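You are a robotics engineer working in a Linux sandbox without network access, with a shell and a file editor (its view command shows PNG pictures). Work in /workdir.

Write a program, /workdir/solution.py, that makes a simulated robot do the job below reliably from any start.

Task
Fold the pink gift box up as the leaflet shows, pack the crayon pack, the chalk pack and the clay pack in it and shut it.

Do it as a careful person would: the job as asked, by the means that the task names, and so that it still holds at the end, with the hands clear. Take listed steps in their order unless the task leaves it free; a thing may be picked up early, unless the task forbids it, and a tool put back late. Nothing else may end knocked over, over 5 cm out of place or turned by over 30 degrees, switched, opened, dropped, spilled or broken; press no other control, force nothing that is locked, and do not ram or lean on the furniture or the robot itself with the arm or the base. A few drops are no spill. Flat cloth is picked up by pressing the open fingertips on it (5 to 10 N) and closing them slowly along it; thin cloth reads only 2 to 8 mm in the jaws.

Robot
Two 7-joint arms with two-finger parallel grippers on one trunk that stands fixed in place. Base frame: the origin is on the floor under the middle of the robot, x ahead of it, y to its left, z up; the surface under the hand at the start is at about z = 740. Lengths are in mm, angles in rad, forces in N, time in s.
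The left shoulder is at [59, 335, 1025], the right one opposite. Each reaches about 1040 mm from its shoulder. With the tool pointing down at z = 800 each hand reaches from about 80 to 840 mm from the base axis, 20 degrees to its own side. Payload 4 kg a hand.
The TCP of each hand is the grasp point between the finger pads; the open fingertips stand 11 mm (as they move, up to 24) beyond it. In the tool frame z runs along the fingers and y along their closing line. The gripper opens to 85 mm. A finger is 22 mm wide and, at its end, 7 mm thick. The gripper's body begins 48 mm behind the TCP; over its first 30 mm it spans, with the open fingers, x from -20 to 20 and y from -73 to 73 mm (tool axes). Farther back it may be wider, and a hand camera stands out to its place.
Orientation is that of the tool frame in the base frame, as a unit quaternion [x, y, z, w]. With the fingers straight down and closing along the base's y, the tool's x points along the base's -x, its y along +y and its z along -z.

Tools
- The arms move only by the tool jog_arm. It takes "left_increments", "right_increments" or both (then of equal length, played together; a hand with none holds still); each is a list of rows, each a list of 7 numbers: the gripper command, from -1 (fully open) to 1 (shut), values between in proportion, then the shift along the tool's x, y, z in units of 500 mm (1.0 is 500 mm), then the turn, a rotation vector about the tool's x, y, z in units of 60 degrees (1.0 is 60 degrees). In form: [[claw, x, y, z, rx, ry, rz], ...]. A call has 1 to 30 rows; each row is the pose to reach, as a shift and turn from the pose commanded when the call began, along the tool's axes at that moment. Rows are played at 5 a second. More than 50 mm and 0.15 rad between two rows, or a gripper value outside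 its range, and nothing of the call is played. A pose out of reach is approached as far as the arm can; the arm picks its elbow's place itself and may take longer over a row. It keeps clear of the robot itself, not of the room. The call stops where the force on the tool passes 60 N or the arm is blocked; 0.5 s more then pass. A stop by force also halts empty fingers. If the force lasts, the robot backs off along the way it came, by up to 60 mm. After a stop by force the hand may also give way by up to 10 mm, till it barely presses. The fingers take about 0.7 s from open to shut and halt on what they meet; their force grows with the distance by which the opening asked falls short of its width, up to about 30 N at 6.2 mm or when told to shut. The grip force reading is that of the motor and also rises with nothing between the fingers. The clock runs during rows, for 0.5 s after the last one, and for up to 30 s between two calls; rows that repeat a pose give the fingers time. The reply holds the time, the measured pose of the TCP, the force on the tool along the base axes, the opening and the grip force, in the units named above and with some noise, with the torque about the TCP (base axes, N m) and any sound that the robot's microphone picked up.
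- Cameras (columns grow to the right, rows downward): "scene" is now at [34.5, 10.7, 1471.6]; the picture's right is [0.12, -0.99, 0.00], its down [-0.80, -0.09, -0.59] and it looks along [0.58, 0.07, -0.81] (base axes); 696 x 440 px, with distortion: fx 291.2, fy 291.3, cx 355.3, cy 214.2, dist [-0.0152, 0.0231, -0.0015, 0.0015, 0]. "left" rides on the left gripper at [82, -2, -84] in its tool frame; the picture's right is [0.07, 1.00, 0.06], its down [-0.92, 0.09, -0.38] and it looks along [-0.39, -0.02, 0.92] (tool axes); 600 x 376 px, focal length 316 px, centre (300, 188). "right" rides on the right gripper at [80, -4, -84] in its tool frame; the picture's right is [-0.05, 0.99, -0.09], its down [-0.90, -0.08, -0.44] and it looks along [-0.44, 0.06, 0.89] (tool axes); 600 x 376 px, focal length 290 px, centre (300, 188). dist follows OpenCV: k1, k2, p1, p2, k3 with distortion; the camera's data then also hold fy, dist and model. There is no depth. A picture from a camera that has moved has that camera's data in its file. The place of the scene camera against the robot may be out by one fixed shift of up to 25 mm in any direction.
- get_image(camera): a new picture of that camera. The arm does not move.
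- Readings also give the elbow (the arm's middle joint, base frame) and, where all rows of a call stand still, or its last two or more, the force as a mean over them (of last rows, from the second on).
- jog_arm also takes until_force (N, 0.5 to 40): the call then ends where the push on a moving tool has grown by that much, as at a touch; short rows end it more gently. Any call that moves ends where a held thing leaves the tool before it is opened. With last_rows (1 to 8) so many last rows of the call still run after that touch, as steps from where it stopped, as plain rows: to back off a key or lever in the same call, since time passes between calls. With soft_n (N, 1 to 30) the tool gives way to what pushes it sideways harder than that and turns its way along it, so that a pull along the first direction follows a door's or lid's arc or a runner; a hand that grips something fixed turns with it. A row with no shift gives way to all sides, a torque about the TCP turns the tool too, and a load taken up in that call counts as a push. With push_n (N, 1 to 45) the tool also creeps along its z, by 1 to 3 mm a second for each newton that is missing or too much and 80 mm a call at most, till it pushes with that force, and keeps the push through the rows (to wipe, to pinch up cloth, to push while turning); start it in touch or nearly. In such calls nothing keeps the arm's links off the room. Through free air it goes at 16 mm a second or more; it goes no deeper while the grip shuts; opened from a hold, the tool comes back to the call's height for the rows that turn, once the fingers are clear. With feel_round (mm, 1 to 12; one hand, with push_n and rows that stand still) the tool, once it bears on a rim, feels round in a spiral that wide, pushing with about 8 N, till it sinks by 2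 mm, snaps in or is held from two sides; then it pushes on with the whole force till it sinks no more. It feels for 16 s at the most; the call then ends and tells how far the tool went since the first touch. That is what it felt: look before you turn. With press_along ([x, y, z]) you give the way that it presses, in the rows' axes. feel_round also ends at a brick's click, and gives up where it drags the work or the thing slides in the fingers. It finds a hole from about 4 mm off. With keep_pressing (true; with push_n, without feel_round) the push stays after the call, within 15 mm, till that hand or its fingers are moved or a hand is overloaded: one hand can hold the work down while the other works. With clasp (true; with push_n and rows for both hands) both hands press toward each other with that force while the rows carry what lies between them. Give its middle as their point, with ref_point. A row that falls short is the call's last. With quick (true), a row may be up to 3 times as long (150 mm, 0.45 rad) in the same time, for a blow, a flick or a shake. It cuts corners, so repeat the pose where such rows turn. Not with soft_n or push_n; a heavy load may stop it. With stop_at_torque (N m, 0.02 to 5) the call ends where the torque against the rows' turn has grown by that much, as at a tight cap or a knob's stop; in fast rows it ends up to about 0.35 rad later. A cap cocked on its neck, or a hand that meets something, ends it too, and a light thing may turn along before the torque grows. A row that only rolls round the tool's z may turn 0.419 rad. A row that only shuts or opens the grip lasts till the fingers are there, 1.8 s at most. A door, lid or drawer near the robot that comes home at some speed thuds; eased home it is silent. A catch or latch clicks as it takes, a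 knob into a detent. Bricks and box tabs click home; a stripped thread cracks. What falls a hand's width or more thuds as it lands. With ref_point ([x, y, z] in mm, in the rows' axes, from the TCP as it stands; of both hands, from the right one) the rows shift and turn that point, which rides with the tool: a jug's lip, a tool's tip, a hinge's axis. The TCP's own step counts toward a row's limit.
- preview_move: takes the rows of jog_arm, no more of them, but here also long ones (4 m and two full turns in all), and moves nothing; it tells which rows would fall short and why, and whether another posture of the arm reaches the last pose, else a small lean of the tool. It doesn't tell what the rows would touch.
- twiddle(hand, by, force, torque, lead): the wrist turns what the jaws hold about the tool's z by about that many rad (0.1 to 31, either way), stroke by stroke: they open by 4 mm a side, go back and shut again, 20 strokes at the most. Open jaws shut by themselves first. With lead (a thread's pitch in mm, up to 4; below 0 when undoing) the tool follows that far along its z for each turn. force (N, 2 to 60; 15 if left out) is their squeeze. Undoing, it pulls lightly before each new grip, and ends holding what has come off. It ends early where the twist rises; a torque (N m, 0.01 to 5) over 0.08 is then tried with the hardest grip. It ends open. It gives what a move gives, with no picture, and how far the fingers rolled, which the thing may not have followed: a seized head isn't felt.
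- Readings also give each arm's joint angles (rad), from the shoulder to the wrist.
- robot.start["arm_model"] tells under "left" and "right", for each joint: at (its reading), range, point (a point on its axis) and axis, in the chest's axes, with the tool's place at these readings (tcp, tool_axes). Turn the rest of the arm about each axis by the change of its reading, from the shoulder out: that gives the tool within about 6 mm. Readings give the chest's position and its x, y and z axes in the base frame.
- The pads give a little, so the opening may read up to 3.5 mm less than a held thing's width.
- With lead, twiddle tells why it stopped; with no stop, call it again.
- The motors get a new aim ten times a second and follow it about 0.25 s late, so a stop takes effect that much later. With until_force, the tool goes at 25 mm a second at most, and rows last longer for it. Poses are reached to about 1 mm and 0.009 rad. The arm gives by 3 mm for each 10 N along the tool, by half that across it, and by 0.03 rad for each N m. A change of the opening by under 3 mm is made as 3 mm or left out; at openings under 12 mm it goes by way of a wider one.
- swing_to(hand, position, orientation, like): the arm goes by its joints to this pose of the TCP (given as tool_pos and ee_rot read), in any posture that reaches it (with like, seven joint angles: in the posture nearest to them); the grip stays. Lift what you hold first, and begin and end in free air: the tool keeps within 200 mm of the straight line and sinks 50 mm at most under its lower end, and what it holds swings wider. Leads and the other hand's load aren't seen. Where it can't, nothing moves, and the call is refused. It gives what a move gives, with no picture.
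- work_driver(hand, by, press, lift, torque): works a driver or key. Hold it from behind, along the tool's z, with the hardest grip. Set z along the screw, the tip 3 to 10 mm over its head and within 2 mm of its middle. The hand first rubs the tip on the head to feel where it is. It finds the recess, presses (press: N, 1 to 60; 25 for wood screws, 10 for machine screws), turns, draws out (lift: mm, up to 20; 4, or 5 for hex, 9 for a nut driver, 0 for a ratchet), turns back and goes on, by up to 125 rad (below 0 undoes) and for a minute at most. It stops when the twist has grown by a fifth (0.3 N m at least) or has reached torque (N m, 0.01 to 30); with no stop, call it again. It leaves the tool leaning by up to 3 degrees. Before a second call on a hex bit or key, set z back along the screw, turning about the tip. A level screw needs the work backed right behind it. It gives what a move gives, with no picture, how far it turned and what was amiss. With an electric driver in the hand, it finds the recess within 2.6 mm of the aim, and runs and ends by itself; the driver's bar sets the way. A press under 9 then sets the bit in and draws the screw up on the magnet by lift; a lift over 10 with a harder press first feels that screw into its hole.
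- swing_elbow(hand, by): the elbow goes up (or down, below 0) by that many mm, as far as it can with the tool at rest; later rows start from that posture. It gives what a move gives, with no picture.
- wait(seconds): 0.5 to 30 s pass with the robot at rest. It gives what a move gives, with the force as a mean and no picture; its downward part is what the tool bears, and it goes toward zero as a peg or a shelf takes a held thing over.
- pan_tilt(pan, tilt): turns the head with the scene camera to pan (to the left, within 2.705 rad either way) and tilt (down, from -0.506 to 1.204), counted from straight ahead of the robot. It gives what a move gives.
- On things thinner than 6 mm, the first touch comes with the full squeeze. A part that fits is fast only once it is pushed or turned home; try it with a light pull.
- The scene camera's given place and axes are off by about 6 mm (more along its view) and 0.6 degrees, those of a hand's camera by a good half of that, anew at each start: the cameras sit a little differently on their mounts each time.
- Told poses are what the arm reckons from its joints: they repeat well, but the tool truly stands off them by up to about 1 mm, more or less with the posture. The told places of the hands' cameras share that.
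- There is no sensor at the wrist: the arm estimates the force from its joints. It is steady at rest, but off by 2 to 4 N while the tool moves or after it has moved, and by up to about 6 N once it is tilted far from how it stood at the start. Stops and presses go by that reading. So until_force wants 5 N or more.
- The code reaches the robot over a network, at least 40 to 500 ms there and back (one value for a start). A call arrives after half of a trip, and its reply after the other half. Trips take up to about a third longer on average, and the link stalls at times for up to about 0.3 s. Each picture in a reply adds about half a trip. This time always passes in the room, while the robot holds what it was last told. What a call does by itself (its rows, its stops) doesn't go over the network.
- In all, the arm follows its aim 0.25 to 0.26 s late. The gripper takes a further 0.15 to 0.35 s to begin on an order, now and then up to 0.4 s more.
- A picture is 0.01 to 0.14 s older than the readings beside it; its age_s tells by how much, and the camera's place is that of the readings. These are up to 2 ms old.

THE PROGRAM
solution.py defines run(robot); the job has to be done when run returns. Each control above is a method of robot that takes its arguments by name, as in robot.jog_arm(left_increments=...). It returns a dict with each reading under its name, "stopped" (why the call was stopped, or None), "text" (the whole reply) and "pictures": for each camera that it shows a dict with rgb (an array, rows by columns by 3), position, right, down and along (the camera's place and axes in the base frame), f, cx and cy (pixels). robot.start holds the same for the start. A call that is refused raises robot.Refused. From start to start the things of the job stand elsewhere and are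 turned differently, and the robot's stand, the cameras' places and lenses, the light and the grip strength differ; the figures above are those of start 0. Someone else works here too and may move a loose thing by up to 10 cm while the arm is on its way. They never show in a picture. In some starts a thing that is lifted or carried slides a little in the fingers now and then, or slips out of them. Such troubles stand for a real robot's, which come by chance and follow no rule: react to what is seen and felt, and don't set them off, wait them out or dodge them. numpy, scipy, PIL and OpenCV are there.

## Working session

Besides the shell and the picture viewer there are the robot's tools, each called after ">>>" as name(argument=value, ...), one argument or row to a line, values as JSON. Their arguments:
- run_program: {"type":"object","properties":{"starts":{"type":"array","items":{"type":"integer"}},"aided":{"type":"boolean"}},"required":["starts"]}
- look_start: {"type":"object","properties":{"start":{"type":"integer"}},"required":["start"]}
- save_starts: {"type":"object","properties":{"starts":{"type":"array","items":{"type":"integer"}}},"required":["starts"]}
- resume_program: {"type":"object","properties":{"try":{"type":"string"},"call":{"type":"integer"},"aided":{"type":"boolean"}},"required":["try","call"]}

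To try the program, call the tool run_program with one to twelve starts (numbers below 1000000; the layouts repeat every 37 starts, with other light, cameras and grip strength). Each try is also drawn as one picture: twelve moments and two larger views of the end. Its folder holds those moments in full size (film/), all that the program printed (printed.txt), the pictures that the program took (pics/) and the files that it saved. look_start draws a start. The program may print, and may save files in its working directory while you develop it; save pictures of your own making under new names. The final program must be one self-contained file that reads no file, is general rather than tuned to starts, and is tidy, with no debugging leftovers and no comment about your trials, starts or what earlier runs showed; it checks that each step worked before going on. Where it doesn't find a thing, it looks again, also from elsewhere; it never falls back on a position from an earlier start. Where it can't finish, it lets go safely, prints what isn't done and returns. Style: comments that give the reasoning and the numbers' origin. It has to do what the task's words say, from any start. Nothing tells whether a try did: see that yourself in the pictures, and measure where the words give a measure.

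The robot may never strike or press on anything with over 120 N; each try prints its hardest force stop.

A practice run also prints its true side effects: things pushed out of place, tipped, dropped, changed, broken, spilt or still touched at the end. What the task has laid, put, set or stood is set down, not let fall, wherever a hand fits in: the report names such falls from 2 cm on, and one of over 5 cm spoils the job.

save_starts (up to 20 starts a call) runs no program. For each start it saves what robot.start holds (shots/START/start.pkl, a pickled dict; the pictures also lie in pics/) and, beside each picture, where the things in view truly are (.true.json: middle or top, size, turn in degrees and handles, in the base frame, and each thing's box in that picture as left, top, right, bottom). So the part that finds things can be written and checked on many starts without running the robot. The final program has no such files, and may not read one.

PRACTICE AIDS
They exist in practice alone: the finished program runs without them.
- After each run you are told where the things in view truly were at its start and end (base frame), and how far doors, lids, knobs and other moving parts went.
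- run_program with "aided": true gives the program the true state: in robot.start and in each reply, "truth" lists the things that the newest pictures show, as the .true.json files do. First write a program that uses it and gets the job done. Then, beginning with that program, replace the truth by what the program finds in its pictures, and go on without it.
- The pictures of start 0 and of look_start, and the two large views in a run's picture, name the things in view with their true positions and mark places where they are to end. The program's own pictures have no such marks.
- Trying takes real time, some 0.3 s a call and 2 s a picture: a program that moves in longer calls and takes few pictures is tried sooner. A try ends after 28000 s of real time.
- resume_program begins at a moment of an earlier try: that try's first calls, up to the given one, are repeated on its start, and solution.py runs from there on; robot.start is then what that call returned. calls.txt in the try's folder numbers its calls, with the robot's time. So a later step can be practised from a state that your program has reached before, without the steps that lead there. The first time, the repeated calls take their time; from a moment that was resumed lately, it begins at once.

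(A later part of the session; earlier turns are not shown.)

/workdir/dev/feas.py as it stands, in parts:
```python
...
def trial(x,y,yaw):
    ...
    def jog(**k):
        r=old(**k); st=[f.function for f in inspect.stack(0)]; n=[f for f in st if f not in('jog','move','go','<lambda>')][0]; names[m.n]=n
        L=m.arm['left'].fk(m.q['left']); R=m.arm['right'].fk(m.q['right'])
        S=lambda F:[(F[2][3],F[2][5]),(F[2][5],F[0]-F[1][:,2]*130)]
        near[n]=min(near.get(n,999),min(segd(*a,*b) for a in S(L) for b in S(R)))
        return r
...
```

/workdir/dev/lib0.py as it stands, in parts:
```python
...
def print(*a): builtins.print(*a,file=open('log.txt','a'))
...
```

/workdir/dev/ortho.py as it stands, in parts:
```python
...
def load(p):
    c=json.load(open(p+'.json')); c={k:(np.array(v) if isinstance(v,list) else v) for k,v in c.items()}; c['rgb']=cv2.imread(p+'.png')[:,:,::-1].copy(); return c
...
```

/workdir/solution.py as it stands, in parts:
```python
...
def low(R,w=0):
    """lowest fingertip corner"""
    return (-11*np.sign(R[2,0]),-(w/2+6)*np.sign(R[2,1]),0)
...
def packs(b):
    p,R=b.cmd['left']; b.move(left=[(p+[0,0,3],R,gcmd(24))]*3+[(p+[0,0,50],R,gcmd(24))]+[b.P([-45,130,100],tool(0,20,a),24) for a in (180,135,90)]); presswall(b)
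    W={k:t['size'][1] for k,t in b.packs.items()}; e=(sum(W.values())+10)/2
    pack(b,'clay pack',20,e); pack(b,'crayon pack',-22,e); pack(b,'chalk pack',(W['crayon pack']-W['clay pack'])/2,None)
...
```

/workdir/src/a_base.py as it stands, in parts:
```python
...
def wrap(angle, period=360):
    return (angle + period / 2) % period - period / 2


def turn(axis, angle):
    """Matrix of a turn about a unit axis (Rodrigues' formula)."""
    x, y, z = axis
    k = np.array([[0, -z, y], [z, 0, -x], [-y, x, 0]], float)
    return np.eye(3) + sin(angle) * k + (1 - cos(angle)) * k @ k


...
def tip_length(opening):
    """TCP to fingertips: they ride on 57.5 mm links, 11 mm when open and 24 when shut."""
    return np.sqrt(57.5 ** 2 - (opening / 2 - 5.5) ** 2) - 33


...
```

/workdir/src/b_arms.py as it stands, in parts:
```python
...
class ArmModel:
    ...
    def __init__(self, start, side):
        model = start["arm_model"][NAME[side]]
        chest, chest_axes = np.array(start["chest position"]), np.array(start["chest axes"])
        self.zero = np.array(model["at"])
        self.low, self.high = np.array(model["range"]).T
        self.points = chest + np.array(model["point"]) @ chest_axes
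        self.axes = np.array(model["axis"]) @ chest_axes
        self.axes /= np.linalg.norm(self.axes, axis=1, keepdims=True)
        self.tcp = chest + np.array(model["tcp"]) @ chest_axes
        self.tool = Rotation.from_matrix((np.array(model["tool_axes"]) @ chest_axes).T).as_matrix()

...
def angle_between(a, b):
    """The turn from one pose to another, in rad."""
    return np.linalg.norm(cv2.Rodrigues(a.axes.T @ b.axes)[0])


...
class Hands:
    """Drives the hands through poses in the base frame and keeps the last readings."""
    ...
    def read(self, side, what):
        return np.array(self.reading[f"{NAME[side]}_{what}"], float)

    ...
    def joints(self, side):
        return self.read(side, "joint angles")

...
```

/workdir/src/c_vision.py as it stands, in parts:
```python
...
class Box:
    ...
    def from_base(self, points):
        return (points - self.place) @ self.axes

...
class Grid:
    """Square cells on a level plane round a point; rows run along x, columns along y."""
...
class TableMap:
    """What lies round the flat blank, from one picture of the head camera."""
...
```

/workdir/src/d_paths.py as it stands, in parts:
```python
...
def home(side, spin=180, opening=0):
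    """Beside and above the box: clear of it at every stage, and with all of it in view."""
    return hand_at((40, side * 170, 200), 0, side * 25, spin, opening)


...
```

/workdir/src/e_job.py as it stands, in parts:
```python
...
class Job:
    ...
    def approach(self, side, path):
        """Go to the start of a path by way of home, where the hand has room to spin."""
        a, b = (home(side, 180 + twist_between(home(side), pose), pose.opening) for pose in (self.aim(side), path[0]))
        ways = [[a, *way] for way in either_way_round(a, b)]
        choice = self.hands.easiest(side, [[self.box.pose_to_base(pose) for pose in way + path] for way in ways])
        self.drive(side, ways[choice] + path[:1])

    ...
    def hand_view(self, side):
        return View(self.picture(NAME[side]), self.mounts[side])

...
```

```bash
cd /workdir && sed -n 300,540p src/e_job.py; cat dev/mock2.py dev/vlib.py; cat last.sh mk.sh
```

```text
                          *(under(on_flap(side, angle, 107), np.interp(angle, (50, 90), (40, 25)), depth=6)
                            for angle in sweep(50, 90))])
        self.drive(side, [under((0, side * 94, 107 - opening / 6), 25, opening, 6) for opening in (8, 16, 24, 32, 42, 42)])
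        self.drive(side, [pad(v, w, 25, which=-1) for v, w in ((90, 96), (80, 91), (70, 85), (60, 75), (58, 61))], step=7)
        self.drive(side, [pad(96, 36, 18), pad(96, 30, 10), pad(96, 26), pad(95.5, 7)], step=5)
        self.hands.wait(6)
        # Pinched low down, the tabs slide over the floor to their slots; higher up they jam.
        self.drive(side, [pad(95.5, 7, 0, opening) for opening in np.repeat((36, 30, 24, 18, 12.2), (2, 2, 3, 3, 3))])
        self.drive(side, jaws(pad(90, 7, 0, 0, 0), 0))
        layers = self.hands.opening(side) / CARD
        self.drive(side, [*(pad(95.5, 7, 0, opening) for opening in np.repeat((12.2, 16), 3)), *jaws(pad(90, 7, 0, 24, 0), 24, 3)])
        self.drive(side, [pad(90, 75, 0, 24, 0), *jaws(pad(90, 75, 0, 0, 0), 0)])
        if abs(layers - 3.1) > 0.6:
            return False
        self.press(side, pad(90, RIM + 1, 0, 0, 0), 28)
        seated = self.tip(side)[2] < RIM + 2.5
        self.drive(side, [pad(90, 75, 0, 0, 0)])
        return seated

    def fold_sides(self):
        for side in SIDES:
            if not self.roll_side(side):
                raise Trouble(f"the {NAME[side]} wall does not lock")
            self.box = self.box.folded({"front": 89, "back": 89, **{
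                (name, side): 90 for name in ("outer", "top", "inner", "front ear", "back ear")}})
            self.take_side_wall(side)
            self.let_go(-side)
            self.look(-side)
        self.hold_rim()
        self.let_go(RIGHT)
        self.look(RIGHT)

    def hold_rim(self):
        """The left hand holds the box down by the outer edge of its wall, clear of the lid."""
        pose = hand_at((-22, 95, RIM + 1), 0, 25, 90, 36, (0, -3, 0))
        self.approach(LEFT, [shifted(pose, (0, 20, 30))])
        self.press(LEFT, pose, 20)

    # -------- the packs

    def note_packs(self, view, names):
        for name in names:
            pack = find_pack(view, name, (550, -50, self.table + BOARD + 10), 550, 0.8)
            if pack:
                self.packs[name] = pack

    def look_for_pack(self, name):
        """With the hand where it was last seen; if it is gone, ask the head camera."""
        for pan in (0, -0.6, 0.5, None):
            if name in self.packs:
                centre = self.packs[name].centre
                self.swing(RIGHT, *(hand_at(centre + 150 * UP, back, 0, 120, 85) for back in (0, -20, -35)))
                pack = find_pack(self.hand_view(RIGHT), name, centre, 200, 0.5)
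                if pack:
                    return pack
            if pan is None:
                raise Trouble(f"the {name} pack is nowhere to be seen")
            self.swing(RIGHT, aside(RIGHT))
            self.note_packs(self.scene_view(pan), [name])

    def plan_pick(self, pack, slot):
        """Choose the end of the pack that faces the lid, the hand's lean and the way over.

        Over the box the hand has to lean 6 degrees away from the lid, and more where the arm
        is at full stretch. A sideways lean at the pick only tilts the pack into the jaws.
        """
        tall = np.vstack([self.map.grid.points[self.map.tall], self.box.to_base([(57, v, 0) for v in range(-130, 0, 10)])])
        plans = []
        for left, back, yaw in product((0, -12, 12), (-6, -16, -25), wrap(pack.yaw + 30, 180) + np.array([-30, 150])):
            above, pick = (Box(pack.centre, yaw).pose_to_base(hand_at(up * UP, back, left, opening=80)) for up in (100, 45))
            camera = pick.tcp + pick.axes @ (90, 0, -90)
            over = [self.box.pose_to_base(hand_at((4, v, w), back)) for v, w in ((-215, 60), (-160, 85), (slot, 85))]
            plans += [(np.linalg.norm((tall - camera)[:, :2], axis=1).min() < 35, yaw, back, left, there, [pick, *carry, *over])
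                      for there in either_way_round(self.hands.aim[RIGHT], above) for carry in either_way_round(pick, over[0])]
        plans = [plan[1:] for plan in plans if not plan[0]] or [plan[1:] for plan in plans]
        return plans[self.hands.easiest(RIGHT, [there + carry for *_, there, carry in plans])]

    def bring_pack(self, name, slot):
        """Pick a pack up and hold it over its slot. Gives its height and the hand's lean,
        or None if it was moved in the meantime or has slipped out."""
        self.packs[name] = guess = self.look_for_pack(name)
        yaw, back, left, there, carry = self.plan_pick(guess, slot)
        self.hands.move({RIGHT: there})
        view = self.hand_view(RIGHT)
        pack = find_pack(view, name, guess.centre, 120, 0.5)
        if not pack or np.linalg.norm(pack.centre - guess.centre) > 25 or abs(wrap(pack.yaw - yaw, 180)) > 15:
            return None
        yaw += wrap(pack.yaw - yaw, 180)

        def at(w, opening, spot=(0, 0, 0)):
            return Box((*pack.centre[:2], self.table), yaw).pose_to_base(hand_at(w * UP, back, left, 180, opening, spot))

        # A touch gives the pack's top, and with that its place free of parallax.
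        usual = PACKS[name][0][2]
        touch = at(BOARD + usual + 2, 0, (-FINGER, np.sign(left) * TIP, 0))
        self.hands.press({RIGHT: touch}, 9)
        top = BOARD + usual + 2 + self.hands.pose(RIGHT).tcp[2] - touch.tcp[2]
        height = top - BOARD * (top > usual + BOARD / 2)
        self.hands.move({RIGHT: [at(top + 15, 0), *jaws(at(top + 15, 0), pack.width + 12)]})
        if height < usual - 6:
            return None
        pack = find_pack(view, name, (*pack.centre[:2], self.table + top - height / 2), 120, 0.5) or pack
        self.hands.move({RIGHT: [at(w, pack.width + 12) for w in (top + 10, top - GRIP_DEPTH)]}, step=8)
        # The cartons are light, so the jaws are only asked a few mm under their width.
        for asked in pack.width - np.array([3, 7, 11]):
            self.hands.move({RIGHT: jaws(at(top - GRIP_DEPTH, pack.width), asked)})
            width = self.hands.opening(RIGHT)
            if width > asked + 1.5:
                break
        self.packs[name] = pack._replace(width=width)
        carry = [pose._replace(opening=asked) for pose in carry]
        for part in (carry[:1], carry[1:-2], carry[-2:]):
            self.hands.move({RIGHT: part})
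            if self.hands.opening(RIGHT) < asked + 1:
                return None
        return height, back

    def push_pack_aside(self, side, pack, back):
        """The open jaws are too wide to go near a side wall, so shut fingers push the pack
        there. It stops 5 mm short of where the lid's wing comes down."""
        start = self.box.from_base(pack.centre)[1] - side * (pack.width / 2 + BACKING + 3)
        end = side * (LID_V - MID - 5 - pack.width - BACKING)
        self.drive(RIGHT, jaws(hand_at((4, start, 45), back), 0, 5))
        self.drive(RIGHT, [hand_at((-6, v, w), back, spot=(-FINGER, 0, 0))
                           for v, w in ((start, 6), (end, 6), (end - side * 4, 6), (end - side * 4, 40))], step=7)

    def room_round(self, name, others):
        """How far the other packs are from where the fingers take this one."""
        if name not in self.packs:
            return 0
        pack, room = self.packs[name], 25
        fingers = Box(pack.centre, pack.yaw).to_base([(u, s * pack.width / 2, 0) for u in (-FINGER, FINGER) for s in SIDES])
        for other in (self.packs[n] for n in others if n != name and n in self.packs):
            beyond = abs(Box(other.centre, other.yaw).from_base(fingers)[:, :2]) - (other.length / 2, other.width / 2)
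            room = min(room, np.linalg.norm(beyond.clip(0), axis=1).min())
        return room

    def pack_all(self):
        """Lay the packs side by side, lengthwise to the lid: left, right, then the middle."""
        waiting, tallest = list(PACKS), 0
        for side in (LEFT, RIGHT, 0):
            name = max(waiting, key=lambda n: self.room_round(n, waiting))
            packed = sorted((self.packs[n] for n in PACKS if n not in waiting), key=lambda p: self.box.from_base(p.centre)[1])
            slot = 27 * side or (packed[0].width - packed[1].width) / 2
            for _ in range(5):
                held = self.bring_pack(name, slot)
                if held:
                    break
                self.drive(RIGHT, [shifted(self.aim(RIGHT), 70 * UP)])
            else:
                raise Trouble(f"the {name} pack cannot be picked up")
            (height, back), width = held, self.packs[name].width
            # An inward lean keeps the gripper off the side wall. In the middle the fingers
            # have to stay above the other two packs, some 12 mm short of the floor.
            w = CARD + (height - GRIP_DEPTH + width / 2 * sin(8) if side else tallest - FINGER * sin(back)) + 0.5
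            down = hand_at((4, slot, w), back, -8 * side, 180, width)._replace(opening=self.hands.aim[RIGHT].opening)
            self.drive(RIGHT, [shifted(down, 50 * UP), down], step=10)
            self.drive(RIGHT, [*jaws(down, width + 6), shifted(down, 35 * UP)._replace(opening=width + 6)])
            self.packs[name] = self.packs[name]._replace(centre=self.box.to_base((0, slot, CARD + height / 2)))
            if side:
                self.push_pack_aside(side, self.packs[name], back)
            self.drive(RIGHT, [hand_at((0, -10, 100), min(back, -12), opening=85)] * 4)
            self.hand_view(RIGHT)
            self.drive(RIGHT, [hand_at((0, -215, 130), back, opening=85)])
            tallest = max(tallest, height)
            waiting.remove(name)

    # -------- the lid

    def take_tuck(self, side):
        pose = on_tuck(side, opening=60)
        self.approach(side, [drawn_back(pose, 70), pose])
        self.drive(side, [pose])
        if not self.grip(side, on_tuck(side, opening=30), CARD, 3):
            raise Trouble("the tuck flap is not between the jaws")

    def fold_lid_flaps(self):
        self.take_tuck(RIGHT)
        self.lift_off(LEFT)
        for side in SIDES:
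            self.push_round(side, "wing", BACK, LID_V, 125, 0, 160)
            self.take_tuck(side)
            self.let_go(-side)
        self.hold_rim()
        # Bent only so far, the tuck springs against the front wall and keeps the lid shut.
        self.drive(RIGHT, [on_tuck(RIGHT, angle) for angle in sweep(0, 82)])
        self.hands.wait(SETTLE / 2)
        self.drive(RIGHT, [on_tuck(RIGHT, angle) for angle in sweep(82, 46)])
        self.let_go(RIGHT)
        self.box = self.box.folded({"tuck": 50})
        self.look(RIGHT)

    def shut_lid(self):
        """The rear finger brings the lid down while the front one tucks the flap in, past
        the front wall's top, which it meets at a lid angle of 65 degrees."""
        start = shifted(on_lid(0, 22, 85), (14, 0, 0))
        path = [shifted(start, (0, -30, 75)), start,
                *(on_lid(lid, 22 + lid / 4.5, 85, 0.45 * max(0, lid - 26)) for lid in sweep(0, 54))]
        self.approach(RIGHT, path)
        self.drive(RIGHT, path)
        self.drive(RIGHT, [astride_lid(54, tuck) for tuck in (35, 35, 35, *sweep(35, 109))])
        self.drive(RIGHT, [astride_lid(lid, 109) for lid in sweep(54, 71, 2)])
        self.drive(RIGHT, [on_lid(71, 34, 75)])
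        self.drive(RIGHT, [on_lid(lid, 25, 75) for lid in sweep(71, 95, 3)])
        self.hands.wait(SETTLE)
        self.lift_off(RIGHT)
        self.box = self.box.folded({"lid": 90, "tuck": 90})
        self.look(RIGHT)

    def clear_hands(self):
        """Let go of whatever is held and take both hands up and away."""
        for side in SIDES:
            pose = self.hands.pose(side)
            pose = pose._replace(opening=min(85, pose.opening + 15))
            self.hands.move({side: [*jaws(pose, pose.opening), drawn_back(pose, 60),
                                    shifted(drawn_back(pose, 60), (0, 0, max(0, self.table + 200 - pose.tcp[2])))]})


def run(robot):
    job = Job(robot)
    steps = [("lay the blank out", job.lay_out), ("fold the front wall", job.fold_front_wall),
             ("fold the back wall", job.fold_back_wall), ("fold the ears", job.fold_ears),
             ("roll the side walls", job.fold_sides), ("put the packs in", job.pack_all),
             ("fold the lid's flaps", job.fold_lid_flaps), ("shut the lid", job.shut_lid)]
    try:
        while steps:
            steps[0][1]()
            steps.pop(0)
        print("The box is folded, packed and shut.")
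    except (Trouble, robot.Refused) as trouble:
        print(f"Stopped: {trouble}. Not done: {', '.join(name for name, _ in steps)}.")
    job.clear_hands()
# kinematic dry run of src/ : python3 dev/mock2.py "[start or (start,x,y,yaw),...]"
exec(open('/workdir/dev/vlib.py').read())
import mock,kin,io,contextlib
def segd(a,b,c,d):
    t=np.linspace(0,1,9)[:,None]; return np.linalg.norm((a+(b-a)*t)[:,None]-(c+(d-c)*t),axis=2).min()
class Fake:
    class Refused(Exception): pass
    def __init__(s,n):
        s.start=pickle.load(open(f'/workdir/shots/{n}/start.pkl','rb')); s.s=dict(s.start); s.arm={h:kin.Arm(h,s.start) for h in('left','right')}; s.q={h:s.arm[h].at for h in s.arm}; s.tr=[]; s.near={}; s.n=0
    def jog_arm(s,**k):
        s.s=dict(s.s); s.n+=1; f=sys._getframe(1)
        while f.f_code.co_name in('move','drive','press','<genexpr>','approach','swing','grip'): f=f.f_back
        name=f'{f.f_code.co_name}{f.f_lineno}'; H=[h for h in s.arm if h+'_increments' in k]
        P0={h:(Rotation.from_quat(s.s[h+'_ee_rot']),np.array(s.s[h+'_tool_pos'])) for h in H}
        for i in range(len(k[H[0]+'_increments'])):
            for h in H:
                r=np.array(k[h+'_increments'][i]); assert abs(r[0])<=1; R0,p0=P0[h]
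                p=p0+R0.apply(r[1:4]*500); R=R0*Rotation.from_rotvec(r[4:]*np.pi/3); old=s.q[h]
                s.q[h],e=mock.step(s.arm[h],old,p,R.as_matrix()); s.tr.append((name,h,s.q[h],s.arm[h].fk(s.q[h])[2],e,abs(s.q[h]-old).max()))
                s.s[h+'_tool_pos']=p; s.s[h+'_ee_rot']=R.as_quat(); s.s[h+'_opening']=(1-r[0])*42.5; s.s[h+'_joint angles']=s.q[h]
            S=lambda F:[(F[2][3],F[2][5]),(F[2][5],F[0]-F[1][:,2]*100)]
            s.near[name]=min(s.near.get(name,999),min(segd(*a,*b) for a in S(s.arm['left'].fk(s.q['left'])) for b in S(s.arm['right'].fk(s.q['right']))))
        return s.s
    def __getattr__(s,n): return lambda **k:dict(s.s,pictures=s.start['pictures'])
def trial(a):
    n,*w=a if isinstance(a,tuple) else (a,); m=Fake(n); T=things(n); st={'b':truebox(n)}; G=globals()
    def press(s,poses,force): s.move({k:[p] for k,p in poses.items()})
    Hands.press=press
    def opening(s,side):
        f=sys._getframe(1); c=f.f_code.co_name; o=float(s.read(side,'opening'))
        return {'grip':f.f_locals.get('thickness'),'raise_blank':3,'roll_side':9.3,'bring_pack':o+3}.get(c,o)
    Hands.opening=opening
    class J(Job0):
        def find_blank_by_hand(s): return st['b']
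        def drag(s,b,g): Job0.drag(s,b,g); st['b']=g
        def look(s,side): s.approach(side,[home(side)])
        def stands(s,*a): return True
        def packed(s,*a): return True
    G['Job']=J; G['calibrate']=lambda b,p:(b,{k:np.zeros(6) for k in SIDES})
    G['find_pack']=lambda v,name,*a:(lambda t:Pack(name,np.array(t['centre']),t['yaw'],*t['size'][:2]))(T[name+' pack'])
    TableMap.work_place=(lambda s:Box((*w[:2],740),w[2])) if w else WP
    out=io.StringIO()
    with contextlib.redirect_stdout(out): run(m)
    bad={}
    for t in m.tr:
        if t[4]>1 or t[5]>.5:
            q=t[2]; A=m.arm[t[1]]; lim=[str(i+1) for i in range(7) if min(q[i]-A.rng[i,0],A.rng[i,1]-q[i])<.01]
            bad.setdefault(t[0]+'.'+t[1][0],set()).update(lim or ['far' if t[4]>1 else 'jump'])
    e=max(m.tr,key=lambda t:t[3][3,1]); j=min(m.tr,key=lambda t:t[2][3]); b=st['b']
    return f"{n} {b.place[0]:.0f},{b.place[1]:.0f},{b.yaw:.0f} {'' if 'shut.' in out.getvalue() else out.getvalue()[:50]} ey{e[3][3,1]:.0f} j4 {j[2][3]:.2f}{j[0]} near{min(m.near.values()):.0f}{min(m.near,key=m.near.get)} "+' '.join(k+':'+'/'.join(sorted(v)) for k,v in bad.items())
Job0=Job; WP=TableMap.work_place
if __name__=='__main__':
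    from multiprocessing import Pool
    cv2.setNumThreads(1)
    for r in Pool(2).imap(trial,eval(sys.argv[1])): print(r)
import sys,json,glob,pickle,time; sys.path.insert(0,'/workdir/dev')
from scipy.optimize import least_squares
from ortho import load
for f in sorted(glob.glob('/workdir/src/*.py')): exec(compile(open(f).read(),f,'exec'))
def things(s):
    T={}
    for f in glob.glob(f'/workdir/shots/{s}/pics/*.true.json'): T.update({t['name']:t for t in json.load(open(f))['things']})
    return T
def truebox(s):
    t=things(s)['pink gift box']; return Box([*t['centre'][:2],(t['centre'][2]-1.5+t['foot_top_z'][0])/2],t['yaw']+90)
def sheet(ims,cols,fn='/workdir/v/a.png'):
    ims=list(ims)
    while len(ims)%cols: ims.append(ims[0]*0)
    cv2.imwrite(fn,np.vstack([np.hstack(ims[i:i+cols]) for i in range(0,len(ims),cols)])[:,:,::-1])
d=$(ls -d /workdir/runs/* | tail -1); cat $d/log.txt
cd /workdir; cat dev/lib0.py dev/lib1.py dev/steps.py dev/${1:-main}.py > solution.py
python3 dev/mock.py 2>&1 | tail -4
```

```bash
cd /workdir && cat dev/lib0.py; ls runs | tail -5; ls runs/052_start30; cat runs/052_start30/printed.txt | head -20; head -5 runs/052_start30/calls.txt; cat dev/ortho.py | head -30; cat dev/sheet.py
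```

```text
import numpy as np, cv2, json, pickle
from scipy.spatial.transform import Rotation as Rot, Slerp
A=np.array
def unit(v):
    v=A(v,float); return v/np.linalg.norm(v)
def frame(z,x=None,y=None):
    z=unit(z)
    if x is not None:
        y=unit(np.cross(z,x)); x=np.cross(y,z)
    else:
        x=unit(np.cross(y,z)); y=np.cross(z,x)
    return np.column_stack([x,y,z])
class Bot:
    def __init__(s,robot):
        s.r=robot; s.last=robot.start; s.cmd={}; s.g={}
        for h in('left','right'):
            s.cmd[h]=s.pose(h); s.g[h]=1. if s.last[h+"_opening"]<12 else float(np.clip(1-2*s.last[h+"_opening"]/85,-1,1))
    def pose(s,h):
        return A(s.last[h+'_tool_pos'],float),Rot.from_quat(s.last[h+'_ee_rot']).as_matrix()
    def force(s,h): return A(s.last[h+'_contact_force'],float)
    def swing(s,h,p,R,like=None):
        kw={} if like is None else {'like':list(like)}
        s.last=s.r.swing_to(hand=h,position=list(map(float,p)),orientation=Rot.from_matrix(R).as_quat().tolist(),**kw)
        s.cmd[h]=(A(p,float),R)
    def move(s,step=40,turn=.13,**kw):
        """left=/right=: list of (p,R,g) waypoints of equal length"""
        W={h:kw.pop(h) for h in('left','right') if h in kw}
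        n=len(next(iter(W.values()))); rows={h:[] for h in W}
        cur={h:(*s.cmd[h],s.g[h]) for h in W}
        for i in range(n):
            nx={h:tuple(c if w is None else w for w,c in zip(W[h][i],cur[h])) for h in W}
            k=1
            for h in W:
                k=max(k,int(np.ceil(np.linalg.norm(A(nx[h][0])-cur[h][0])/step)),int(np.ceil(Rot.from_matrix(cur[h][1].T@nx[h][1]).magnitude()/turn)))
            for h in W:
                rv=Rot.from_matrix(cur[h][1].T@nx[h][1]).as_rotvec()
                for j in range(1,k+1):
                    t=j/k
                    rows[h].append((cur[h][0]+(A(nx[h][0])-cur[h][0])*t,cur[h][1]@Rot.from_rotvec(rv*t).as_matrix(),nx[h][2]))
                cur[h]=(A(nx[h][0],float),nx[h][1],nx[h][2])
        N=len(next(iter(rows.values()))); a=0
        while a<N:
            args={}; old=dict(s.cmd)
            for h in rows:
                p0,R0=s.cmd[h]
                args[h+'_increments']=[[float(g),*(R0.T@(p-p0)/500).tolist(),*(Rot.from_matrix(R0.T@R).as_rotvec()/(np.pi/3)).tolist()] for p,R,g in rows[h][a:a+30]]
            s.last=s.r.jog_arm(**args,**kw); st=s.last['stopped']
            for h in rows:
                p,R,g=rows[h][a:a+30][-1]; s.g[h]=g
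                s.cmd[h]=s.pose(h) if (st or 'push_n' in kw) else (p,R)
                m=s.pose(h); e=np.linalg.norm(m[0]-s.cmd[h][0]); an=Rot.from_matrix(m[1].T@s.cmd[h][1]).magnitude()
                if e>4+.9*np.linalg.norm(s.force(h)) or an>.03+.004*np.linalg.norm(s.force(h)):
                    print('  SHORT',h,round(e,1),round(an,3),s.last[h+'_joint angles']); s.cmd[h]=m
            if st:
                print('  STOP',st)
                for h in old: s.cmd[h]=s.pose(h)
                if 'left the tool' not in st:
                    if 'until_force' in kw: return False
                    s.log('ABORT'); raise SystemExit
                a+=int(re.search(r'row (\d+)',st).group(1))-1
                for h in old: rows.setdefault(h,[(*old[h],s.g[h])]*N)
            else: a+=30
        return True
    def pic(s,c):
        r=s.r.get_image(camera=c); s.lastpic=r; return r['pictures'][c]
import re,builtins
def print(*a): builtins.print(*a,file=open('log.txt','a'))
rad=np.radians
def gcmd(w): return 1-2*w/85
def tiplen(w): return 11+np.sqrt(57.5**2-(w/2-5.5)**2)-44
SH={'back wall':'B','front wall':'F','left outer wall':'LO','right outer wall':'RO','left back ear':'lbe','right back ear':'rbe','left front ear':'lfe','right front ear':'rfe','left wall top':'LT','right wall top':'RT','lid':'lid','left inner wall':'LI','right inner wall':'RI','left lid wing':'lw','right lid wing':'rw','tuck flap':'tk'}
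def Rz(a): return Rot.from_rotvec([0,0,a]).as_matrix()
def Ry(a): return Rot.from_rotvec([0,a,0]).as_matrix()
def Rx(a): return Rot.from_rotvec([a,0,0]).as_matrix()
class Dev(Bot):
    seen={}
    def truth(s): return {t['name']:t for t in s.last.get('truth',[])}
    def locate(s):
        T=s.truth(); B=T['pink gift box']
        s.Rb=Rz(rad(B['yaw']+90)); s.pb=A([*B['centre'][:2],B['centre'][2]-1.5])
        M={'back wall':(56.6,0),'front wall':(-56.6,0),'left outer wall':(0,93.3),'right outer wall':(0,-93.3)}
        X=[(m,T['pink gift box '+k]['pivot']) for k,m in M.items() if 'pink gift box '+k in T]+[((0,0),B['centre'])]
        m=A([x[0] for x in X]);p=A([x[1][:2] for x in X])
        if len(X)>=4:
            m0=m-m.mean(0);p0=p-p.mean(0)
            a=np.arctan2((m0[:,0]*p0[:,1]-m0[:,1]*p0[:,0]).sum(),(m0*p0).sum()); a=(a+rad(B['yaw']+90))/2; s.Rb=Rz(a)
        s.pb[:2]=(p-m@s.Rb[:2,:2].T).mean(0)
        s.pb[2]=(B['centre'][2]-1.5+B['foot_top_z'][0])/2
    def P(s,pt,R,w=0,loc=(0,0,0)):
        """pose with the tip-frame point loc at box point pt"""
        Rw=s.Rb@R
        return (s.pb+s.Rb@A(pt,float)-Rw@(A(loc,float)+[0,0,tiplen(w)]),Rw,gcmd(w))
    def log(s,tag=''):
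        T=s.truth(); o=f"{tag} {s.last['time_s']:.0f}s"
        if 'pink gift box' in T:
            B=T['pink gift box']; o+=f" box{(s.Rb.T@(A(B['centre'])-s.pb)).round().astype(int).tolist()} y{B['yaw']+90:.0f} t{B['tilt']:.0f}"
        o+=' '+' '.join(f"{SH[k[14:]]}={t['now']:.0f}" for k,t in T.items() if k[14:] in SH and abs(t['now']-s.seen.get(k,0))>1.5)
        s.seen.update({k:t['now'] for k,t in T.items() if k[14:] in SH and abs(t['now']-s.seen.get(k,0))>1.5})
        for h in('left','right'):
            p,R=s.pose(h); tip=s.Rb.T@(p+R[:,2]*tiplen(max(0,s.last[h+'_opening']))-s.pb)
            o+=f" |{h[0]} "+','.join(f'{x:.0f}' for x in tip)+' F'+','.join(f'{x:.0f}' for x in s.Rb.T@s.force(h))
            e=np.linalg.norm(p-s.cmd[h][0]); a=Rot.from_matrix(R.T@s.cmd[h][1]).magnitude()
            o+=f" w{s.last[h+'_opening']:.1f}"
        o+=' E'+','.join(f'{x:.0f}' for x in s.last['left_elbow'][1:])
        ex=[l for l in s.last['text'].split('\n') if not re.match(r'(time_s|left|right|chest|head)',l)]
        print(o,*[e[:110] for e in ex])
    def expect(s,**k):
        if not s.last['text']: return
        s.r.get_image(camera='scene'); s.log('CHECK'); B=s.truth().get('pink gift box')
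        if B and B['tilt']>4: print('FAIL tilt'); raise SystemExit
        S={SH[n[14:]]:t for n,t in s.seen.items()}
        for n in k:
            if not k[n][0]<=abs(S.get(n,0))<=k[n][1]: print('FAIL',n); raise SystemExit
    def go(s,tag='',**kw):
        r=s.move(**kw)
        if tag: s.log(tag)
        return r
HAND={1:'left',-1:'right'}
def lean(du,dv,x): return frame(-A([np.tan(rad(du)),np.tan(rad(dv)),1]),x=x)
def low(R,w=0):
    """lowest fingertip corner"""
    return (-11*np.sign(R[2,0]),-(w/2+6)*np.sign(R[2,1]),0)
def farc(a,r,v,z0=1.5): return A([-56.6-r*np.cos(rad(a)),v,z0+r*np.sin(rad(a))])
def fR(s,a,side):
    """gripper on the front wall at fold angle a, leaning to its own side"""
    return Ry(rad(a-90))@lean(0,s*side,[0,-s,0])
053_start104
053_start14
053_start141
053_start67
054_start141
calls.txt
film
film.png
log.txt
pics
printed.txt
solution.py
1 6.7 s jog_arm
2 9.3 s jog_arm
3 13.5 s jog_arm
4 15.4 s jog_arm
5 18.3 s jog_arm
import json,numpy as np,cv2
def load(p):
    c=json.load(open(p+'.json')); c={k:(np.array(v) if isinstance(v,list) else v) for k,v in c.items()}; c['rgb']=cv2.imread(p+'.png')[:,:,::-1].copy(); return c
def proj(c,P):
    d=P-c['position']; z=d@c['along']; x=d@c['right']/z; y=d@c['down']/z
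    if 'dist' in c:
        k1,k2,p1,p2,k3=c['dist']; r=x*x+y*y; f=1+k1*r+k2*r*r+k3*r**3
        x,y=x*f+2*p1*x*y+p2*(r+2*x*x),y*f+p1*(r+2*y*y)+2*p2*x*y
    return np.stack([c['cx']+c['f']*x,c['cy']+c.get('fy',c['f'])*y],-1)
if __name__=='__main__':
    a=np.radians(-18); u=np.array([np.cos(a),np.sin(a),0]); v=np.array([-u[1],u[0],0])
    U,V=np.meshgrid(np.arange(300,-130,-.5),np.arange(230,-230,-.5),indexing='ij')
    P=np.array([501.2,195.4,742])+U[...,None]*u+V[...,None]*v
    out=[]
    for n in ['runs/003_start0/pics/009_left','shots/0/pics/000_left']:
        c=load(n); m=proj(c,P).astype(np.float32); im=cv2.remap(c['rgb'],m[...,0],m[...,1],cv2.INTER_CUBIC)[:,:,::-1].copy()
        for x in range(-200,201,50):
            for y in range(-100,301,50): cv2.drawMarker(im,(int((230-x)*2),int((300-y)*2)),(255,0,0),0,8)
        out.append(im)
    cv2.imwrite('v/a.png',np.hstack(out))
import sys,glob,cv2,numpy as np,os
# usage: sheet.py [run] [cols] [scale] [filter...]
a=sys.argv[1:]
run=sorted(glob.glob('runs/*'))[-1] if not a or a[0]=='-' else sorted(glob.glob(f'runs/{a[0]}*'))[-1]
cols=int(a[1]) if len(a)>1 else 3; sc=float(a[2]) if len(a)>2 else 1
fs=[f for f in sorted(glob.glob(run+'/pics/*.png')) if not os.path.basename(f).startswith('000')]
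if len(a)>3: fs=eval('fs['+a[3]+']') if ':' in a[3] else [f for f in fs if any(k in os.path.basename(f) for k in a[3:])]
ims=[]
for f in fs:
    m=cv2.imread(f)
    if 'scene' in f: m=m[100:340,156:540]
    else: m=m[::-1,::-1]
    m=cv2.resize(m,(int(600*sc),int(376*sc)),interpolation=cv2.INTER_CUBIC if sc>=1 or 'scene' in f else cv2.INTER_AREA)
    cv2.putText(m,os.path.basename(f)[:-4],(4,14),0,.5,(0,255,255),1); ims.append(m)
while len(ims)%cols: ims.append(ims[0]*0)
cv2.imwrite('v/s.png',np.vstack([np.hstack(ims[i:i+cols]) for i in range(0,len(ims),cols)])); print(run,len(fs))
```

```bash
cd /workdir && python3 -c "
import json
d=json.load(open('shots/30/pics/000_scene.true.json'))
print(d.keys())
for t in d['things']: print(json.dumps(t)[:420])
"
```

```text
dict_keys(['time_s', 'things'])
{"name": "pink gift box", "centre": [450.0, 192.0, 745.0], "size": [186.0, 113.0, 3.0], "yaw": -92.0, "tilt": 0, "foot_top_z": [743.0, 746.0], "box": [254, 236, 331, 278]}
{"name": "crayon pack", "centre": [746.0, -181.0, 758.0], "size": [94.0, 49.0, 17.0], "yaw": 84.0, "tilt": 0, "foot_top_z": [749.0, 766.0], "box": [408, 168, 439, 185]}
{"name": "pink gift box inside", "top": [454.0, 192.0, 746.0], "size": [142.0, 86.0], "yaw": -92.0}
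{"name": "chalk pack", "centre": [667.0, -203.0, 761.0], "size": [86.0, 44.0, 24.0], "yaw": -95.0, "tilt": 0, "foot_top_z": [749.0, 773.0], "box": [418, 185, 448, 204]}
{"name": "clay pack", "centre": [593.0, -215.0, 759.0], "size": [67.0, 38.0, 19.0], "yaw": -42.0, "tilt": 0, "foot_top_z": [749.0, 768.0], "box": [428, 202, 452, 226]}
{"name": "orange paint bottle", "centre": [447.0, -338.0, 806.0], "size": [48.0, 48.0, 126.0], "yaw": -78.0, "tilt": 0, "foot_top_z": [743.0, 870.0], "box": [483, 230, 517, 269]}
{"name": "gift board", "centre": [678.0, -205.0, 746.0], "size": [144.0, 258.0, 6.0], "yaw": 104.0, "tilt": 0, "foot_top_z": [743.0, 749.0], "box": [398, 163, 472, 232]}
{"name": "pink gift box front wall", "centre": [365.0, 195.0, 745.0], "moves": "turns", "axis": [0.04, 1.0, 0.0], "pivot": [394.0, 194.0, 745.0], "now": 0.0, "shut_open": [90.0, 0.0], "box": [248, 273, 324, 299]}
{"name": "pink gift box right inner wall", "centre": [443.0, 5.0, 745.0], "handles": [[442.0, -15.0, 745.0]], "moves": "turns", "axis": [-1.0, 0.04, 0.0], "pivot": [444.0, 34.0, 745.0], "now": 0.0, "shut_open": [90.0, 0.0], "box": [350, 242, 375, 278]}
{"name": "pink gift box right outer wall", "centre": [446.0, 69.0, 745.0], "moves": "turns", "axis": [-1.0, 0.04, 0.0], "pivot": [447.0, 99.0, 745.0], "now": -0.0, "shut_open": [90.0, 0.0], "box": [325, 240, 352, 279]}
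{"name": "pink gift box back wall", "centre": [536.0, 189.0, 745.0], "moves": "turns", "axis": [-0.04, -1.0, 0.0], "pivot": [507.0, 190.0, 745.0], "now": -0.0, "shut_open": [90.0, 0.0], "box": [265, 220, 332, 240]}
{"name": "pink gift box right front ear", "centre": [362.0, 80.0, 745.0], "handles": [[365.0, 61.0, 745.0]], "moves": "turns", "axis": [-1.0, 0.04, 0.0], "pivot": [361.0, 105.0, 745.0], "now": -0.0, "shut_open": [90.0, 0.0], "box": [321, 278, 344, 298]}
{"name": "pink gift box right wall top", "centre": [444.0, 37.0, 745.0], "moves": "turns", "axis": [-1.0, 0.04, 0.0], "pivot": [444.0, 41.0, 745.0], "now": 0.0, "shut_open": [90.0, 0.0], "box": [349, 241, 354, 278]}
{"name": "pink gift box left outer wall", "centre": [455.0, 314.0, 745.0], "moves": "turns", "axis": [1.0, -0.04, 0.0], "pivot": [454.0, 285.0, 745.0], "now": -0.0, "shut_open": [90.0, 0.0], "box": [231, 234, 264, 274]}
{"name": "pink gift box left front ear", "centre": [371.0, 310.0, 745.0], "handles": [[375.0, 329.0, 745.0]], "moves": "turns", "axis": [1.0, -0.04, 0.0], "pivot": [368.0, 285.0, 745.0], "now": -0.0, "shut_open": [90.0, 0.0], "box": [230, 273, 255, 294]}
{"name": "pink gift box right back ear", "centre": [530.0, 74.0, 745.0], "handles": [[525.0, 54.0, 745.0]], "moves": "turns", "axis": [-1.0, 0.04, 0.0], "pivot": [533.0, 99.0, 745.0], "now": 0.0, "shut_open": [90.0, 0.0], "box": [330, 223, 349, 241]}
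```

```bash
cd /workdir && cat > dev/wrap.py <<'EOF'


# ======== dev wrapper
import sys, pickle, builtins, time, base64, zlib, traceback
def log(*a): builtins.print(*a, file=open('log.txt', 'a'))
SH={'back wall':'B','front wall':'F','left outer wall':'LO','right outer wall':'RO','left back ear':'lbe','right back ear':'rbe','left front ear':'lfe','right front ear':'rfe','left wall top':'LT','right wall top':'RT','lid':'lid','left inner wall':'LI','right inner wall':'RI','left lid wing':'lw','right lid wing':'rw','tuck flap':'tk'}
def true_box(T):
    B=T.get('pink gift box')
    if not B: return None
    M={'back wall':(56.6,0),'front wall':(-56.6,0),'left outer wall':(0,93.3),'right outer wall':(0,-93.3)}
    X=[(m,T['pink gift box '+k]['pivot']) for k,m in M.items() if 'pink gift box '+k in T]+[((0,0),B['centre'])]
    m=np.array([x[0] for x in X]);p=np.array([x[1][:2] for x in X]); yaw=wrap(B['yaw']+90)
    if len(X)>=4:
        m0=m-m.mean(0);p0=p-p.mean(0)
        yaw+=wrap(np.degrees(np.arctan2((m0[:,0]*p0[:,1]-m0[:,1]*p0[:,0]).sum(),(m0*p0).sum()))-yaw)/2
    return Box([*(p-m@turn(UP,yaw)[:2,:2].T).mean(0),(B['centre'][2]-1.5+B['foot_top_z'][0])/2],yaw)
class Spy:
    def __init__(s, robot):
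        s.r=robot; s.start=robot.start; s.Refused=robot.Refused; s.n=CALL0; s.seen={}; s.job=None; s.T={}; s.last=robot.start; s.shown={}; s.cpu=time.process_time(); s.packs={}; s.txt={}
    def __getattr__(s, name):
        def call(**k):
            cpu=time.process_time()-s.cpu
            out=getattr(s.r,name)(**k); s.n+=1
            f=sys._getframe(1); chain=[]
            while f and f.f_code.co_name!='run':
                if f.f_code.co_name not in('move','drive','<genexpr>','<listcomp>','<dictcomp>','<lambda>','picture','hand_view','call','wait'): chain.append(f)
                f=f.f_back
            tag='/'.join(dict.fromkeys(f.f_code.co_name[:11]+(str(f.f_lineno-LINE0) if f.f_code.co_name not in ('press','approach','swing','grip','let_go','lift_off') else '') for f in chain[:3][::-1][-2:]))
            T={t['name']:t for t in out.get('truth',[])}; s.T=T; j=s.job
            if name!='get_image': s.last=out
            o=f"{s.n} {s.last['time_s']:.0f}s {tag}"+('' if name=='jog_arm' else ' '+name+':'+str(k.get('camera','')))+(f' cpu{cpu:.1f}' if cpu>1.5 else '')
            tb=true_box(T)
            if tb: s.tb=tb
            if tb and j and j.box:
                t=f" box{','.join(f'{x:.0f}' for x in j.box.from_base(tb.place))} y{wrap(tb.yaw-j.box.yaw):.0f} t{T['pink gift box']['tilt']:.0f}".replace('-0','0')
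                if t!=s.txt.get('b'): o+=t
                s.txt['b']=t
            now={SH[n[14:]]:t['now'] for n,t in T.items() if n[14:] in SH}; s.seen.update(now)
            ch={n:a for n,a in now.items() if abs(a-s.shown.get(n,0))>1.5}; s.shown.update(ch)
            o+=''.join(f' {n}={a:.0f}' for n,a in ch.items())
            for n,t in T.items():
                if n.endswith(' pack') and j and j.box:
                    if n in s.packs and (np.linalg.norm(np.subtract(t['centre'],s.packs[n]['centre']))>1.5 or abs(t['yaw']-s.packs[n]['yaw'])>2):
                        o+=f" {n[:4]}{','.join(f'{x:.0f}' for x in j.box.from_base(np.array(t['centre'])))}y{wrap(t['yaw']-j.box.yaw,180):.0f}t{t['tilt']:.0f}"; s.packs[n]=t
                    s.packs.setdefault(n,t)
            if name=='get_image':
                pickle.dump(dict(pic=out['pictures'][k['camera']],cam=k['camera'],tag=[f.f_code.co_name for f in chain],truth=T,folds=dict(s.seen),state=state(j,0),last={a:b for a,b in s.last.items() if a not in('pictures','truth','arm_model')}),open(f'p{s.n:03d}.pkl','wb'))
            elif j and j.box:
                for h in('left','right'):
                    p=np.array(out[h+'_tool_pos']); R=Rotation.from_quat(out[h+'_ee_rot']).as_matrix()
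                    tip=j.box.from_base(p+R[:,2]*tip_length(np.clip(out[h+'_opening'],0,85)))
                    F=np.array(out[h+'_contact_force'])@j.box.axes
                    if h+'_increments' in k or np.linalg.norm(F-s.txt.get(h,0))>4:
                        s.txt[h]=F
                        o+=(f" |{h[0]} "+','.join(f'{x:.0f}' for x in tip)+(' F'+','.join(f'{x:.0f}' for x in F) if np.linalg.norm(F)>4 else '')+f" w{out[h+'_opening']:.1f}").replace('-0,','0,')
                for side in SIDES:
                    if NAME[side]+'_increments' in k:
                        q=np.array(out[NAME[side]+'_joint angles']); m=j.hands.model[side]
                        lim=[i+1 for i in range(7) if min(q[i]-m.low[i],m.high[i]-q[i])<.05]
                        if lim: o+=f' LIM{NAME[side][0]}{lim}'
            if name!='get_image': o+=' '+' '.join(l[:90] for l in out['text'].split('\n') if not re.match(r'(time_s|left|right|chest|head)',l))
            log(o); s.cpu=time.process_time()
            return out
        return call
def state(j,full=1):
    d={}
    for k,v in vars(j).items():
        if k in('robot','hands') or (k=='map' and not full): continue
        d[k]=('Box',v.place,v.yaw,v.folds) if isinstance(v,Box) else ('Map',v.grid.points[len(v.grid.points)//2,len(v.grid.points)//2],{a:b for a,b in vars(v).items() if a!='grid'}) if isinstance(v,TableMap) else ('Packs',{n:tuple(p) for n,p in v.items()}) if k in('packs','packed') else ('',v)
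    d['aim']=('',{s:tuple(p) for s,p in j.hands.aim.items()})
    return d
def restore(j,d):
    for k,v in d.items():
        if k=='aim': j.hands.aim={s:Pose(*p) for s,p in v[1].items()}; continue
        if v[0]=='Box': v=Box(*v[1:])
        elif v[0]=='Map': m=TableMap.__new__(TableMap); m.grid=Grid(v[1],600,4); vars(m).update(v[2]); v=m
        elif v[0]=='Packs': v={n:Pack(*p) for n,p in v[1].items()}
        else: v=v[1]
        setattr(j,k,v)
_arr=Hands.check_arrival
def check_arrival(s,side):
    a=s.aim[side]; _arr(s,side)
    if s.aim[side] is not a: log('  SHORT',NAME[side],round(np.linalg.norm(a.tcp-s.aim[side].tcp),1),round(angle_between(a,s.aim[side]),3),s.joints(side).round(2))
Hands.check_arrival=check_arrival
STEPS=['lay_out','fold_front_wall','fold_back_wall','fold_ears','fold_sides','pack_all','fold_lid_flaps','shut_lid']
Job0,run0=Job,run
class Job(Job0):
    def __init__(s,robot):
        Job0.__init__(s,robot); robot.job=s
        if STATE: restore(s,pickle.loads(zlib.decompress(base64.b64decode(STATE))))
for _i,_n in enumerate(STEPS):
    def _step(s,i=_i,n=_n):
        if i<FIRST: return
        if i>LAST: raise SystemExit
        log('==',i,n,'call',s.robot.n); pickle.dump((s.robot.n,state(s)),open(f'state{i}.pkl','wb'))
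        try: return getattr(Job0,n)(s)
        except Trouble as e:
            log('TROUBLE',e)
            for c in('scene','left','right'): s.robot.get_image(camera=c)
            raise
    setattr(Job,_n,_step)
def run(robot):
    try: run0(Spy(robot))
    except SystemExit: pass
    except Exception: log(traceback.format_exc()); raise
    log('END')
EOF
cat > build.py <<'EOF'
# python3 build.py            -> final solution.py
# python3 build.py dev [first last [run]] [stub]  -> with logging wrapper (resume from run's state<first>.pkl)
import sys,glob,pickle,base64,zlib
a=sys.argv[1:]; fs=sorted(glob.glob('/workdir/src/*.py')); src=''.join(open(f).read() for f in fs)
if a:
    extra=[x for x in a[1:] if x.endswith('.py')]; a=[x for x in a if x not in extra]
    first,last=(int(a[1]),int(a[2])) if len(a)>2 else (0,9); st=''; n=0
    if first:
        d=sorted(glob.glob(f'/workdir/runs/{a[3]}*'))[0]; n,s=pickle.load(open(f'{d}/state{first}.pkl','rb')); st=base64.b64encode(zlib.compress(pickle.dumps(s))).decode(); print('resume',d.split('/')[-1],'call',n)
    line0=''.join(open(f).read() for f in fs[:-1]).count('\n')
    src+=f"\nFIRST,LAST,CALL0,LINE0={first},{last},{n},{line0}\nSTATE='{st}'\n"+open('/workdir/dev/wrap.py').read()+''.join(open('/workdir/dev/'+x).read() for x in extra)
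compile(src,'solution.py','exec'); open('/workdir/solution.py','w').write(src)
EOF
cat > dev/stub.py <<'EOF'
def _look(s,side):
    s.approach(side,[home(side)]); view=s.hand_view(side); tb=true_box(s.robot.T)
    if tb: s.box=Box((*tb.place[:2],s.table),tb.yaw,s.box.folds)
    return view
Job.look=_look
EOF
export OMP_NUM_THREADS=1 OPENBLAS_NUM_THREADS=1
sed -i "s/while f.f_code.co_name in('move','drive','press','<genexpr>','approach','swing','grip')/while f.f_code.co_name in('move','drive','press','<genexpr>','approach','swing','grip','look')/" dev/mock2.py
python3 dev/mock2.py "[30,0]"; python3 build.py dev stub.py
```

```text
30 468,150,0  ey482 j4 0.87bring_pack382 near127push_pack_aside423 push_round248.r:jump
0 472,150,0  ey492 j4 0.94look_for_pack351 near129bring_pack412 push_round248.r:jump
```

>>> run_program(
  starts=[30],
  aided=true,
)

```text
start 30: the program ran to its end; ended at 705 s after 252 calls; force stops 0; side effects: none; picture: runs/055_start30/film.png
truly, at the start (base frame, mm): pink gift box middle [450.0, 192.0, 745.0], turned -92.0 degrees; crayon pack middle [746.0, -181.0, 758.0], turned 84.0 degrees; pink gift box inside top [454.0, 192.0, 746.0], turned -92.0 degrees; chalk pack middle [667.0, -203.0, 761.0], turned -95.0 degrees; clay pack middle [593.0, -215.0, 759.0], turned -42.0 degrees; orange paint bottle middle [447.0, -338.0, 806.0], turned -78.0 degrees; gift board middle [678.0, -205.0, 746.0], turned 104.0 degrees; pink gift box front wall middle [365.0, 195.0, 745.0], turned to 0.0 degrees (shut 90.0, open 0.0); pink gift box right inner wall middle [443.0, 5.0, 745.0], turned to 0.0 degrees (shut 90.0, open 0.0); pink gift box right outer wall middle [446.0, 69.0, 745.0], turned to -0.0 degrees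 (shut 90.0, open 0.0); pink gift box back wall middle [536.0, 189.0, 745.0], turned to -0.0 degrees (shut 90.0, open 0.0); pink gift box right front ear middle [362.0, 80.0, 745.0], turned to -0.0 degrees (shut 90.0, open 0.0); pink gift box right wall top middle [444.0, 37.0, 745.0], turned to 0.0 degrees (shut 90.0, open 0.0); pink gift box left outer wall middle [455.0, 314.0, 745.0], turned to -0.0 degrees (shut 90.0, open 0.0); pink gift box left front ear middle [371.0, 310.0, 745.0], turned to -0.0 degrees (shut 90.0, open 0.0); pink gift box right back ear middle [530.0, 74.0, 745.0], turned to 0.0 degrees (shut 90.0, open 0.0)
truly, at the end (base frame, mm): pink gift box middle [468.0, 166.0, 745.0], turned -90.0 degrees; crayon pack middle [470.0, 120.0, 755.0], turned 179.0 degrees; pink gift box inside top [472.0, 166.0, 746.0], turned -90.0 degrees; chalk pack middle [471.0, 173.0, 758.0], turned -1.0 degrees; clay pack middle [470.0, 221.0, 756.0], turned 1.0 degrees; pink gift box left wall top middle [468.0, 256.0, 803.0], turned to 90.4 degrees (shut 90.0, open 0.0); pink gift box left lid wing middle [469.0, 247.0, 779.0], turned to 92.8 degrees (shut 90.0, open 0.0); pink gift box left outer wall middle [468.0, 259.0, 774.0], turned to 89.5 degrees (shut 90.0, open 0.0); pink gift box left inner wall middle [468.0, 252.0, 774.0], turned to 88.9 degrees (shut 90.0, open 0.0); pink gift box lid middle [469.0, 166.0, 800.0], turned to 91.4 degrees (shut 90.0, open 0.0); pink gift box right wall top middle [468.0, 75.0, 803.0], turned to 90.3 degrees (shut 90.0, open 0.0); pink gift box front wall middle [411.0, 166.0, 773.0], turned to 89.4 degrees (shut 90.0, open 0.0); pink gift box tuck flap middle [414.0, 166.0, 772.0], turned to 88.1 degrees (shut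 90.0, open 0.0); pink gift box right outer wall middle [468.0, 72.0, 774.0], turned to 89.5 degrees (shut 90.0, open 0.0); pink gift box back wall middle [524.0, 166.0, 774.0], turned to 91.0 degrees (shut 90.0, open 0.0); pink gift box right back ear middle [499.0, 76.0, 772.0], turned to 89.5 degrees (shut 90.0, open 0.0)
truly, parts that move: pink gift box front wall turns from 90 (shut) to 0 (open) degrees: 0 at the start, -3.7 to 139.5 on the way, 89.4 at the end; pink gift box right inner wall turns from 90 (shut) to 0 (open) degrees: 0 at the start, 0 to 99.5 on the way, 89 at the end; pink gift box right outer wall turns from 90 (shut) to 0 (open) degrees: -0 at the start, -0 to 90.5 on the way, 89.5 at the end; pink gift box back wall turns from 90 (shut) to 0 (open) degrees: -0 at the start, -0 to 141.4 on the way, 91 at the end; pink gift box right front ear turns from 90 (shut) to 0 (open) degrees: -0 at the start, -6.7 to 157.9 on the way, 89.5 at the end; pink gift box right wall top turns from 90 (shut) to 0 (open) degrees: 0 at the start, 0 to 98.5 on the way, 90.3 at the end; pink gift box left outer wall turns from 90 (shut) to 0 (open) degrees: -0 at the start, -0 to 90.6 on the way, 89.5 at the end; pink gift box left front ear turns from 90 (shut) to 0 (open) degrees: -0 at the start, -6.7 to 164.1 on the way, 89.7 at the end
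The box is folded, packed and shut.
```

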